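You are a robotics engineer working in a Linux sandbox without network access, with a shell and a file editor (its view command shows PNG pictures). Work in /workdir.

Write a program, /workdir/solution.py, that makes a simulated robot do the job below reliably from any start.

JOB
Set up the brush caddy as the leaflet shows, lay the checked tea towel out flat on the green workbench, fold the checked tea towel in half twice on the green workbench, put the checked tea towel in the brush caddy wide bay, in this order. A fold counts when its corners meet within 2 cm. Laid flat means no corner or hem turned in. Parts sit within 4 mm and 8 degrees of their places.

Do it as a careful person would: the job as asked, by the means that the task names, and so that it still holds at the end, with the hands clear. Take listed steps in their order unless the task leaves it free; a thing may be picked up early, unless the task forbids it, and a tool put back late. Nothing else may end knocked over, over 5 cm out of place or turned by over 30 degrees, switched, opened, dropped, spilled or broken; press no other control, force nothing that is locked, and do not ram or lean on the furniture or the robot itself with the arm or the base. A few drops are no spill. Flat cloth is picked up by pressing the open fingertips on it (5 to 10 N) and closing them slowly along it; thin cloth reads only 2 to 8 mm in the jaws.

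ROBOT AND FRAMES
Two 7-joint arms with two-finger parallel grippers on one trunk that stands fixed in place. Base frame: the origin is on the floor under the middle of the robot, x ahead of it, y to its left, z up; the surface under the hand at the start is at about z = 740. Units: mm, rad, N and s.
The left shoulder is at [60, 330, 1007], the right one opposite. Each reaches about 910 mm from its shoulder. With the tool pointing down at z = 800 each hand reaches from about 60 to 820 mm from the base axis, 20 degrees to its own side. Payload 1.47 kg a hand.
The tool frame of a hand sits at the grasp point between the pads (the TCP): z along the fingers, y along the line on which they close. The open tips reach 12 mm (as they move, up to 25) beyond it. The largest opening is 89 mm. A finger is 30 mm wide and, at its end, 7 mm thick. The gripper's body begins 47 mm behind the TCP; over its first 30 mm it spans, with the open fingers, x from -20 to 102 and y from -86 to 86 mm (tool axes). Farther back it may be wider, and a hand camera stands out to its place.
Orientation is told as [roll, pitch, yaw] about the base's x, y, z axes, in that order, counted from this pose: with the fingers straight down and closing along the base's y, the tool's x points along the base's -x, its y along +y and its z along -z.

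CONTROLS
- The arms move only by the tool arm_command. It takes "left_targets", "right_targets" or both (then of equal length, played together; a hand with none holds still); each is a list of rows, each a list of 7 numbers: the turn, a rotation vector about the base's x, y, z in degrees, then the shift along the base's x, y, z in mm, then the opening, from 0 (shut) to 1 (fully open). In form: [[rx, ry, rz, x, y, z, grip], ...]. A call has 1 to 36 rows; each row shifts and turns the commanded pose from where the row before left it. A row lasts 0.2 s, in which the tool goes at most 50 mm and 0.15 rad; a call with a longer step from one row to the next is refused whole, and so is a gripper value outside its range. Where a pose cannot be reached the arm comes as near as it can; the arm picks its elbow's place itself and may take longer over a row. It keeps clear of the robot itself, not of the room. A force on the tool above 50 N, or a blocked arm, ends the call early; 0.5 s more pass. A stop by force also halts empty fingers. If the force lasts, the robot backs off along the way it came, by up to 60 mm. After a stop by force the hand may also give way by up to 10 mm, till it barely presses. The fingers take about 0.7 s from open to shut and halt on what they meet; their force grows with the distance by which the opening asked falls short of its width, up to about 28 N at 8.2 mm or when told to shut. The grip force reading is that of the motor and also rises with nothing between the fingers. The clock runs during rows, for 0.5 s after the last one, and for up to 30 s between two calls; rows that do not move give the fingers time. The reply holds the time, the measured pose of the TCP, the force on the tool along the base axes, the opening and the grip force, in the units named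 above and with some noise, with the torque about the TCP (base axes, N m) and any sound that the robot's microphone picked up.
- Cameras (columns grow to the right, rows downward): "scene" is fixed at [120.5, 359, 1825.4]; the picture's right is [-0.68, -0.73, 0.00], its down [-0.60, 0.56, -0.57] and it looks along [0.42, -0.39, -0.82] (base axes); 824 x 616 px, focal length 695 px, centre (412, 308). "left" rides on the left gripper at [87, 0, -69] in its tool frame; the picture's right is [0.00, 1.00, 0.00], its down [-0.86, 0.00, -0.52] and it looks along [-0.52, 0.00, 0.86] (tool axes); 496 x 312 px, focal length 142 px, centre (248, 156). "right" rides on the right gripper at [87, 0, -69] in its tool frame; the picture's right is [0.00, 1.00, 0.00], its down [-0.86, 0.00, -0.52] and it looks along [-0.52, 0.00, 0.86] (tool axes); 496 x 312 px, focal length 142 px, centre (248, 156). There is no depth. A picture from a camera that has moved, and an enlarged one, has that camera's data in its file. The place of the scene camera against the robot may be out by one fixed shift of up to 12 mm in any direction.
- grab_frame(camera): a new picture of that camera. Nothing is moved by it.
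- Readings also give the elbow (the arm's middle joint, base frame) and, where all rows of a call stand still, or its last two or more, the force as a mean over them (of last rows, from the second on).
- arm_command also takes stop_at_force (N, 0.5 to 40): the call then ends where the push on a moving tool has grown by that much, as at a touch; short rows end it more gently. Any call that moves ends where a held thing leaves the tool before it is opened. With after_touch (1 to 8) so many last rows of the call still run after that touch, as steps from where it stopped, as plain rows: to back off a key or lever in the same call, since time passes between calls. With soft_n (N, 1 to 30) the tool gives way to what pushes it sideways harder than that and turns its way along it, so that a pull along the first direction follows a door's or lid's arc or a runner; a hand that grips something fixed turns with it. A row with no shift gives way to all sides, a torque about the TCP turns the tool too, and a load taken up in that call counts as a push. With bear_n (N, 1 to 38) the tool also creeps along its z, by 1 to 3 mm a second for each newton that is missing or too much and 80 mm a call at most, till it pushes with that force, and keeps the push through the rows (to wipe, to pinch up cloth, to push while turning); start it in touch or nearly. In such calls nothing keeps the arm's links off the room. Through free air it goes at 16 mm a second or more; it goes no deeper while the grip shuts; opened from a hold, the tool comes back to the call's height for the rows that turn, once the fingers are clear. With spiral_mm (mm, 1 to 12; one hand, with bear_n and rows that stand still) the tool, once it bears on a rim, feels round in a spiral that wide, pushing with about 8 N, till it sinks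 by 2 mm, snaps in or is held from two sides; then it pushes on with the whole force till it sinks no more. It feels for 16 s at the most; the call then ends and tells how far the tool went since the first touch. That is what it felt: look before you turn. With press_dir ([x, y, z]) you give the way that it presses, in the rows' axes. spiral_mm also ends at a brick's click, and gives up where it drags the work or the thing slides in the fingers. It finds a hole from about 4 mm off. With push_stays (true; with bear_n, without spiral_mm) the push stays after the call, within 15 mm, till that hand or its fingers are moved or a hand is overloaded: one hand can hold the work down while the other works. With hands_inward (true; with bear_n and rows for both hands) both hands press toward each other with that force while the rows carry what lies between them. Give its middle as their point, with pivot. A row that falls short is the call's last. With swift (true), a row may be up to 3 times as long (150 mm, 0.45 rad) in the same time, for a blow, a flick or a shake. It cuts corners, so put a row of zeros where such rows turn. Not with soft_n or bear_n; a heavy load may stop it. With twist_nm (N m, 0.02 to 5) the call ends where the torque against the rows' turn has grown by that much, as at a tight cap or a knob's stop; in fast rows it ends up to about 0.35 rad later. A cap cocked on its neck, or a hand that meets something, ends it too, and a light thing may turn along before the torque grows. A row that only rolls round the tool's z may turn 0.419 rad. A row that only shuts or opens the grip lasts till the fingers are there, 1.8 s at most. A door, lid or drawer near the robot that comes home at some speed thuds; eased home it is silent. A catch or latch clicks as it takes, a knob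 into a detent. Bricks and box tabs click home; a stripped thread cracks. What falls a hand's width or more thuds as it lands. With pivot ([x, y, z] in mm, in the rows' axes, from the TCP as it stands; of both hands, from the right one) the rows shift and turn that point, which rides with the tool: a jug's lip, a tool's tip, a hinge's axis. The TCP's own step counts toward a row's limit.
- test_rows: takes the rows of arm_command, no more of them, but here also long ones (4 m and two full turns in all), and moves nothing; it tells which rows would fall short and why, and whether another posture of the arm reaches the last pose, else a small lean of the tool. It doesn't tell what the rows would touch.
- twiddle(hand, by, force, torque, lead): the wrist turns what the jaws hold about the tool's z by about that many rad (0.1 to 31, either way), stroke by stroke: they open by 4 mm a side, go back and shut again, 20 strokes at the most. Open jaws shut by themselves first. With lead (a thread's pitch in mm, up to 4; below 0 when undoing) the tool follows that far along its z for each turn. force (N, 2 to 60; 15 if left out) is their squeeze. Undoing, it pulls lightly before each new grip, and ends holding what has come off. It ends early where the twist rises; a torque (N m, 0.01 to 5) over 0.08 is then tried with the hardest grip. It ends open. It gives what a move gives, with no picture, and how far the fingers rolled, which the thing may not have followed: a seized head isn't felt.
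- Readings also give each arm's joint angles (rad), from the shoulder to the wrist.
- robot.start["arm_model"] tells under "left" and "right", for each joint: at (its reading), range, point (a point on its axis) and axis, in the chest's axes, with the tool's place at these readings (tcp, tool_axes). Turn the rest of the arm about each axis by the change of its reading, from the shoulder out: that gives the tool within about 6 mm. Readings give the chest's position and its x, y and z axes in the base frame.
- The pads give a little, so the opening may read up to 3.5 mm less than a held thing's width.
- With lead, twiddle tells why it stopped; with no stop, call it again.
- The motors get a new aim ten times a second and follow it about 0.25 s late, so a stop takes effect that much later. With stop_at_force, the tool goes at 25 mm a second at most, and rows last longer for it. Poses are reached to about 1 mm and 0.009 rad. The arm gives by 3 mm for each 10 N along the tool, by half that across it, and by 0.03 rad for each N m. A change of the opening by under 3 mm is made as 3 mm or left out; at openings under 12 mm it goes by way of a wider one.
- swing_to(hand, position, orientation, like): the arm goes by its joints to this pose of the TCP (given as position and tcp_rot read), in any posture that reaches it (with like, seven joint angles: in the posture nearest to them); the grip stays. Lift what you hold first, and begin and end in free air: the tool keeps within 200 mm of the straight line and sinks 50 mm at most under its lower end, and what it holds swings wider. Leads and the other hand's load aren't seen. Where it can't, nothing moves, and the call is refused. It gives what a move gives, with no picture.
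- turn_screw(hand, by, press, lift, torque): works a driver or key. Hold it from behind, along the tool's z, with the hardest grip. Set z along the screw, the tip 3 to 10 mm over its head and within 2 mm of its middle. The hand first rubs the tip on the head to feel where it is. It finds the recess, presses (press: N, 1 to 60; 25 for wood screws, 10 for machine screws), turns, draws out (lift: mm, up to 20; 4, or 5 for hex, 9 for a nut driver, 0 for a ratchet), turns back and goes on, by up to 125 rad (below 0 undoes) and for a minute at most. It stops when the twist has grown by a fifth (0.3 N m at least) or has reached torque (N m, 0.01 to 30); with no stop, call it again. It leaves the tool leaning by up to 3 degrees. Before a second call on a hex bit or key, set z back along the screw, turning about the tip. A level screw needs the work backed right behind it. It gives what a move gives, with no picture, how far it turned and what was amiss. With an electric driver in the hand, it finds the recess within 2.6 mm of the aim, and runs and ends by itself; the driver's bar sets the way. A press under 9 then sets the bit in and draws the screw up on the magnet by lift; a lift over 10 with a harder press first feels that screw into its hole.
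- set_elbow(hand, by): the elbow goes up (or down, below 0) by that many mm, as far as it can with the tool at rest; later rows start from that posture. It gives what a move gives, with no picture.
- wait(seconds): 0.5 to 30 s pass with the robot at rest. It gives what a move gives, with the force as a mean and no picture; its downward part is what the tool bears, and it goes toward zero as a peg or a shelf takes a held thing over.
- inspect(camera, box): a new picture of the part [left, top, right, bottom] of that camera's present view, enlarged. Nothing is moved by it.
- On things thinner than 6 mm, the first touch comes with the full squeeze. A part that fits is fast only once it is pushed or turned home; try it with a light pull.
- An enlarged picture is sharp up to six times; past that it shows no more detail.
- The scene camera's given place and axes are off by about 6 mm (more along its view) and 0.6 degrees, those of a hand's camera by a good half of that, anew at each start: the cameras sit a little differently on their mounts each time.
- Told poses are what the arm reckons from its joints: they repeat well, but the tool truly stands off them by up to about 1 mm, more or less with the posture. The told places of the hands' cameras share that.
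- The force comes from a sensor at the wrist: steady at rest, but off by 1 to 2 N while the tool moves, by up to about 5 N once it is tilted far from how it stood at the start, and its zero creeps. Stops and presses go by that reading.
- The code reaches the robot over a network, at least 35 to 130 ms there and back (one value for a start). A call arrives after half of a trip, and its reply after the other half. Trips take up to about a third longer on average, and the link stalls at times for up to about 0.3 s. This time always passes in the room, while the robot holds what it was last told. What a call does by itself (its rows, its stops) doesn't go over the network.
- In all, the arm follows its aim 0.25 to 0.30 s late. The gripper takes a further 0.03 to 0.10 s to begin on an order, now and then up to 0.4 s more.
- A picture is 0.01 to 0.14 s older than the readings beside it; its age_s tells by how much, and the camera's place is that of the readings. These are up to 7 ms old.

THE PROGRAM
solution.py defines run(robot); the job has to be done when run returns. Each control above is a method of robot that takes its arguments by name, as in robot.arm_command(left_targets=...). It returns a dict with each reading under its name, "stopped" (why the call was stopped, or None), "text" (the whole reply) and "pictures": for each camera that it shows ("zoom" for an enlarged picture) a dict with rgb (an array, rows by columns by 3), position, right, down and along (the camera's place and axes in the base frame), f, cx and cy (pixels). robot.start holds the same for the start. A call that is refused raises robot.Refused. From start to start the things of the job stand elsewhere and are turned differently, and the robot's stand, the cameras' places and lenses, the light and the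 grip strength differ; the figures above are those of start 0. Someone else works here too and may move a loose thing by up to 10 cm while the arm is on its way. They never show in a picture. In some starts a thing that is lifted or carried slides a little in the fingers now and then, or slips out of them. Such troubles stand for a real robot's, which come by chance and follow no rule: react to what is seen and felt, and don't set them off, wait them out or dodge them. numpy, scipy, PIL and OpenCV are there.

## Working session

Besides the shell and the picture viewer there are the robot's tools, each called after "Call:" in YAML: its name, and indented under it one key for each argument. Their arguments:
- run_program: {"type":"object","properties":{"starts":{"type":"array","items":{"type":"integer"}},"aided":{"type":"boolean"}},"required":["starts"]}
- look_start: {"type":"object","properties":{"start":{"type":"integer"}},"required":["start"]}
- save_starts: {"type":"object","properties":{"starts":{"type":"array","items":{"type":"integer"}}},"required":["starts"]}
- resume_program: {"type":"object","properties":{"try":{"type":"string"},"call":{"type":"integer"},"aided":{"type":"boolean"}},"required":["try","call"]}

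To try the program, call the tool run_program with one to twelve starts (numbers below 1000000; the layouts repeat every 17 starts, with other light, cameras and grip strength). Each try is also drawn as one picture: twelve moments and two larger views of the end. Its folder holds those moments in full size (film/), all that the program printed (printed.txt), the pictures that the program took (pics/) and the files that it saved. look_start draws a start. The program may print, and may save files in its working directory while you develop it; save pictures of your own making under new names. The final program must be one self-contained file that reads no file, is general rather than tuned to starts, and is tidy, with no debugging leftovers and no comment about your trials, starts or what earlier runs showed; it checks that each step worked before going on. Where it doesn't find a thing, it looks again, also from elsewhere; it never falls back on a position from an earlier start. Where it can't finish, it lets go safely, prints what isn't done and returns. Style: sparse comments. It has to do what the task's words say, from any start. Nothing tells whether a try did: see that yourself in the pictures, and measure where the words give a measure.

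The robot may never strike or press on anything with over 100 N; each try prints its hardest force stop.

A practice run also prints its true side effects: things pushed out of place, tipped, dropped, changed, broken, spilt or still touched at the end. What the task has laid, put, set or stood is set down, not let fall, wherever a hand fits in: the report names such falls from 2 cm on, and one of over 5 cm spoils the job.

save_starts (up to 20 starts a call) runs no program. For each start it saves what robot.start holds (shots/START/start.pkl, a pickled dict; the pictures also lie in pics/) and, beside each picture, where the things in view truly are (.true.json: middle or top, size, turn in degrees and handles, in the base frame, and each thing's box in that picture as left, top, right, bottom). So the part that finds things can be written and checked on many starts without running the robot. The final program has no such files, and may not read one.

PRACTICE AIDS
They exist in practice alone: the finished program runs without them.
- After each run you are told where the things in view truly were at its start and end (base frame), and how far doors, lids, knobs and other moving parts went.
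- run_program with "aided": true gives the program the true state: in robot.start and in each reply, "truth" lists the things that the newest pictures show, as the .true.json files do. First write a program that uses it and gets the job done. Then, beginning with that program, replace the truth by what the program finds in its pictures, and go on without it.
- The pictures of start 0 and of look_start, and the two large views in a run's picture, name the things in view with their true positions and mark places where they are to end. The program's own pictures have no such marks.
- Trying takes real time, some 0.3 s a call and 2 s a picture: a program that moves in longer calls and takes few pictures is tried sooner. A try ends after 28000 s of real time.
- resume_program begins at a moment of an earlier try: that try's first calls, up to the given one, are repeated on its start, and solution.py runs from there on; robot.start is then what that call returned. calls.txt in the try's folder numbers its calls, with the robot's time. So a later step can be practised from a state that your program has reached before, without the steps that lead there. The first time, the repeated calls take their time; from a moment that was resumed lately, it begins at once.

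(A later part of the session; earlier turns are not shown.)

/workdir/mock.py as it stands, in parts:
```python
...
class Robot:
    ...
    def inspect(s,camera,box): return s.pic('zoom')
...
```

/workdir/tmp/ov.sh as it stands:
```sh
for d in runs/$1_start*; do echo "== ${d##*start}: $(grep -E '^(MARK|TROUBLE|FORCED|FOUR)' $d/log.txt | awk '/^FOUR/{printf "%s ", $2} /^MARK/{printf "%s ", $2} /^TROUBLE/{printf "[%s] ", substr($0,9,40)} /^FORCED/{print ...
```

```bash
cd /workdir && timeout 30 bash tmp/ov.sh 104 200 | head -80 | cut -c1-260
```

```text
== 136: 0.2 draw 0.45 tri open 0.73 far 0.84 near 1.0 turn 1.0 rehang 0.85 far 0.9 near 0.94 turn 0.92 turn 0.9 rehang 0.86 far 0.89 near 0.93 draw 0.73 tri open 0.91 [the towel does not lie flat] 
== 137: 0.18 draw 0.4 tri open 0.85 far 0.91 near 0.99 fold1 spin fold2 restore stow 
HEIGHTS [1.1, 1.3, 2.6, -2.6] [np.float64(0.23907095951784682), np.float64(0.3627563463289851), np.float64(0.34310295827739146), np.float64(0.08440434233987024)] [[574.3, -209.5], [266.4, -281.4], [32
SAY flat [320.0, 300.0] [314.0, 301.0, 308.0, 289.0] 0.98 [287, 436, 315, 308, 419, 298] [6, 1, 1, 1]
SAY fold1 [310.0, 162.0] [159.0, 312.0, 154.0, 298.0] 0.52 [295, 310, 15, 16, 282, 297] [1, 1, 3, 9]
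SAY fold2 [167.0, 151.0] [136.0, 170.0, 154.0, 146.0] 0.24 [4, 2, 24, 4, 26, 24] [4, 3, 3, 11]
JUDGE 8.41 -1.65 -19.93 -15.55
SAY before [167.0, 152.0] [135.0, 170.0, 154.0, 146.0] 0.24 [4, 2, 24, 4, 26, 24] [4, 3, 3, 11]
SAY stowed [166.0, 144.0] [138.0, 164.0, 129.0, 156.0] 0.23 [6, 7, 20, 3, 25, 24] [14, 13, 12, 22]
BAY [-91.6, -61.3] [74.3, 83.9] 0.23
== 138: 0.2 draw 0.35 tri open 0.37 draw 0.44 tri open 0.84 far 0.89 near 0.98 far 1.0 fold1 spin fold2 restore stow 
HEIGHTS [3.7, 8.2, 3.5, -54.5] [np.float64(0.26004681140067826), np.float64(0.14014075812073873), np.float64(0.26757583641547034), np.float64(0.11824398844302292)] [[582.8, -249.8], [290.5, -271.8], [
SAY flat [320.0, 300.0] [291.0, 313.0, 298.0, 317.0] 0.99 [290, 433, 314, 311, 425, 297] [5, 12, 4, 6]
SAY fold1 [322.0, 153.0] [148.0, 322.0, 149.0, 317.0] 0.5 [16, 319, 317, 310, 308, 5] [4, 17, 6, 1]
SAY fold2 [172.0, 162.0] [159.0, 160.0, 174.0, 148.0] 0.27 [27, 25, 20, 28, 22, 7] [9, 25, 1, 7]
JUDGE 7.73 12.71 -2.65 -4.42
SAY before [172.0, 162.0] [159.0, 161.0, 173.0, 148.0] 0.27 [27, 25, 20, 28, 22, 7] [9, 25, 1, 7]
SAY stowed [162.0, 153.0] [149.0, 150.0, 156.0, 150.0] 0.24 [30, 15, 1, 40, 31, 14] [15, 31, 11, 14]
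BAY [-79.5, -82.1] [77.2, 83.5] 0.25
== 139: [something is in the way of the handle] 0.18 draw 0.34 tri open 0.81 far 0.82 near 0.84 turn 0.77 turn 0.78 rehang 0.84 far 0.9 near 0.99 fold1 spin fold2 restore stow 
HEIGHTS [-0.6, 1.7, 4.2, -0.6] [np.float64(0.23989995027218752), np.float64(0.40003920073196647), np.float64(0.29415791133586344), np.float64(-0.018619192265155057)] [[595.2, -217.2], [304.3, -233.8],
SAY flat [321.0, 296.0] [293.0, 320.0, 293.0, 311.0] 0.99 [292, 428, 317, 306, 424, 291] [1, 1, 4, 5]
SAY fold1 [322.0, 153.0] [148.0, 323.0, 148.0, 315.0] 0.5 [4, 319, 317, 315, 313, 6] [2, 1, 1, 6]
SAY fold2 [168.0, 152.0] [164.0, 153.0, 162.0, 145.0] 0.26 [4, 8, 12, 7, 10, 15] [1, 2, 6, 7]
JUDGE 0.61 1.38 2.71 -6.96
SAY before [168.0, 153.0] [164.0, 153.0, 162.0, 145.0] 0.26 [4, 8, 12, 7, 10, 15] [1, 2, 6, 7]
SAY stowed [157.0, 154.0] [130.0, 154.0, 147.0, 146.0] 0.23 [6, 27, 17, 28, 17, 11] [9, 11, 9, 12]
BAY [-83.7, -76.0] [71.2, 82.2] 0.23
== 140: 0.17 draw 0.18 draw 0.26 tri open 0.32 draw 0.4 tri open 0.37 draw 0.44 tri open 0.38 draw 0.44 tri open 0.4 [the towel does not lie flat] 
== 141: 0.19 draw 0.29 draw 0.43 tri open 0.81 far 0.84 near 0.84 turn 0.84 turn 0.81 rehang 0.84 far 0.88 near 1.0 fold1 spin fold2 restore stow 
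HEIGHTS [5.6, 1.5, 3.4, -2.1] [np.float64(0.27351901751328744), np.float64(0.2588690269242333), np.float64(0.21767691754935475), np.float64(0.14352764437802734)] [[613.7, -219.1], [320.1, -229.2], [32
SAY flat [321.0, 297.0] [295.0, 316.0, 292.0, 318.0] 1.0 [295, 433, 317, 314, 431, 295] [1, 1, 5, 1]
SAY fold1 [321.0, 152.0] [149.0, 321.0, 147.0, 316.0] 0.51 [3, 319, 317, 316, 314, 6] [2, 1, 1, 6]
SAY fold2 [174.0, 165.0] [161.0, 168.0, 172.0, 144.0] 0.28 [2, 36, 20, 35, 18, 18] [3, 4, 1, 5]
JUDGE 16.47 11.39 -0.46 -7.23
SAY before [173.0, 163.0] [160.0, 165.0, 171.0, 145.0] 0.28 [2, 36, 20, 35, 18, 18] [2, 4, 1, 4]
SAY stowed [158.0, 154.0] [132.0, 151.0, 156.0, 153.0] 0.23 [3, 19, 22, 20, 21, 12] [10, 12, 11, 16]
BAY [-74.8, -76.7] [80.2, 81.6] 0.23
== 143: 0.2 draw 0.27 tri open 0.74 far 0.86 near 0.96 turn 0.97 turn 0.8 rehang 0.87 far 0.97 near 1.0 turn 0.94 turn 0.92 rehang 0.84 far 0.86 near 0.95 [the towel does not lie flat] 
== 145: 0.21 draw 0.29 draw 0.42 tri open 0.8 far 0.9 near 0.99 fold1 spin fold2 restore stow 
HEIGHTS [-1.4, -1.6, -0.1, -18.6] [np.float64(0.3449814465750649), np.float64(0.3474584094788452), np.float64(0.2223566716443046), np.float64(0.1148844710290725)] [[599.1, -250.6], [302.8, -274.8], [3
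SAY flat [319.0, 298.0] [296.0, 319.0, 289.0, 312.0] 0.99 [295, 430, 307, 317, 427, 292] [1, 1, 5, 1]
SAY fold1 [325.0, 151.0] [149.0, 325.0, 149.0, 316.0] 0.51 [13, 323, 315, 317, 309, 9] [5, 1, 6, 1]
SAY fold2 [169.0, 155.0] [154.0, 157.0, 174.0, 149.0] 0.27 [20, 16, 11, 5, 11, 6] [8, 1, 1, 1]
JUDGE 5.22 11.21 -8.86 -2.94
SAY before [169.0, 155.0] [154.0, 157.0, 174.0, 148.0] 0.27 [20, 16, 11, 5, 11, 6] [8, 1, 1, 1]
SAY stowed [154.0, 153.0] [132.0, 148.0, 144.0, 151.0] 0.22 [11, 5, 3, 13, 11, 3] [13, 14, 9, 10]
BAY [-83.9, -76.9] [74.0, 77.1] 0.23
== 147: [no paste stick is in sight and in reach] 0.21 draw 0.22 draw 0.36 tri open 0.44 draw 0.45 tri open 0.36 draw 0.43 tri open 0.79 far 0.86 near 0.95 far 0.94 [the towel does not lie flat] 
== 149: 0.19 draw 0.22 draw 0.32 tri open 0.73 far 0.77 near 0.95 near 0.95 near 0.93 rehang 0.83 far 0.96 near 0.98 fold1 spin fold2 restore stow 
HEIGHTS [0.3, -2.4, -2.7, -1.5] [np.float64(0.4421399518363568), np.float64(0.40255960998610407), np.float64(0.3826746205208146), np.float64(0.4911455507167746)] [[685.8, -232.5], [399.5, -180.7], [34
SAY flat [319.0, 294.0] [288.0, 314.0, 293.0, 316.0] 0.99 [294, 429, 312, 316, 433, 297] [3, 1, 1, 1]
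SAY fold1 [323.0, 150.0] [146.0, 323.0, 149.0, 314.0] 0.52 [15, 323, 318, 315, 310, 5] [3, 1, 3, 1]
SAY fold2 [166.0, 154.0] [161.0, 154.0, 166.0, 147.0] 0.27 [18, 9, 4, 10, 15, 6] [7, 1, 1, 3]
JUDGE 3.51 4.83 -0.69 -3.81
SAY before [165.0, 154.0] [161.0, 154.0, 166.0, 147.0] 0.27 [18, 9, 4, 10, 15, 6] [7, 1, 1, 3]
SAY stowed [159.0, 157.0] [134.0, 157.0, 150.0, 148.0] 0.24 [23, 12, 6, 32, 17, 16] [13, 9, 9, 9]
BAY [-75.9, -74.3] [85.8, 84.5] 0.24
== 151: 0.19 draw 0.26 tri open 0.75 far 0.82 near 0.96 near 0.98 near 0.97 near 0.97 turn 0.86 rehang 0.86 far 0.93 near 0.99 near 0.99 curl 0.95 far 0.98 curl 0.88 [the towel does not lie flat] 
HEIGHTS [1.7, 3.9, 20.7, 3.1] [np.float64(0.18180676371282084), np.float64(0.26774195249827615), np.float64(0.19544594475904203), np.float64(0.3005779931223093)] [[540.2, -246.0], [243.4, -244.0], [25
HEIGHTS [-0.1, -1.0, 1.5, 21.1] [np.float64(0.3526143348715159), np.float64(0.3571179557785502), np.float64(0.3478890264712928), np.float64(0.13555892634836272)] [[582.0, -259.0], [275.2, -256.3], [26
== 152: [the yellow tube is no longer there] 0.19 draw 0.31 tri open 0.37 draw 0.36 tri open 0.38 draw 0.43 tri open 0.75 far 0.87 [the towel does not lie flat] 
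```

```bash
cd /workdir && python3 -c "
import solution, inspect
print('imports ok', inspect.signature(solution.run))" && grep -nE "^import|^from" solution.py; echo ---; grep -nE "truth|pickle|imwrite|\.save\(|np\.load|[^_a-z.]open\(|DEBUG|SAY|JUDGE|HEIGHTS" solution.py | head; echo ---; tail -45 solution.py
```

```text
imports ok (robot)
2:import contextlib
3:import copy
4:import itertools
6:import cv2
7:import numpy as np
8:from scipy import ndimage
9:from scipy.optimize import least_squares
10:from scipy.spatial.transform import Rotation
11:from scipy.special import expit
---
---
    """Folds the towel beside the caddy, slides the caddy back and lays the towel in it."""
    scene = towel.scene
    for _ in range(2):
        room.make()
        cloth = towel.fold()
        towel.push_aside(cloth, scene.caddy.xy[1] - room.moved["caddy"] - 185)
        room.restore()
        towel.park_left()
        try:
            cloth = towel.look()
            towel.stow(cloth)
            if towel.is_stowed():
                return
        except Failed as trouble:
            print(f"Beginning again with the towel: {trouble}.")
            towel.let_go()
    raise Failed("the towel is not in the wide bay")


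def attempt(*actions):
    """Does each action as far as it goes."""
    for action in actions:
        try:
            action()
        except Failed as trouble:
            print(f"Not done: {trouble}.")


def run(robot):
    scene = Scene(Rig(robot))
    assembly, room = Assembly(scene), Room(scene)
    missing = assembly.run()
    if missing:
        attempt(assembly.put_back)
        print(f"Not done: the caddy lacks {', '.join(missing)}; the towel is neither folded nor in the caddy.")
        return
    towel = Towel(scene)
    try:
        put_away(towel, room)
    except Failed as trouble:
        print(f"Not done: {trouble}; the towel is not folded and put in the caddy.")
        attempt(towel.let_go, room.restore)
    attempt(lambda: assembly.check(3.5), *(lambda hand=hand: scene.park(hand) for hand in assembly.hands))
    if assembly.missing():
        print(f"Not done: no longer seen in place: {', '.join(assembly.missing())}.")
```

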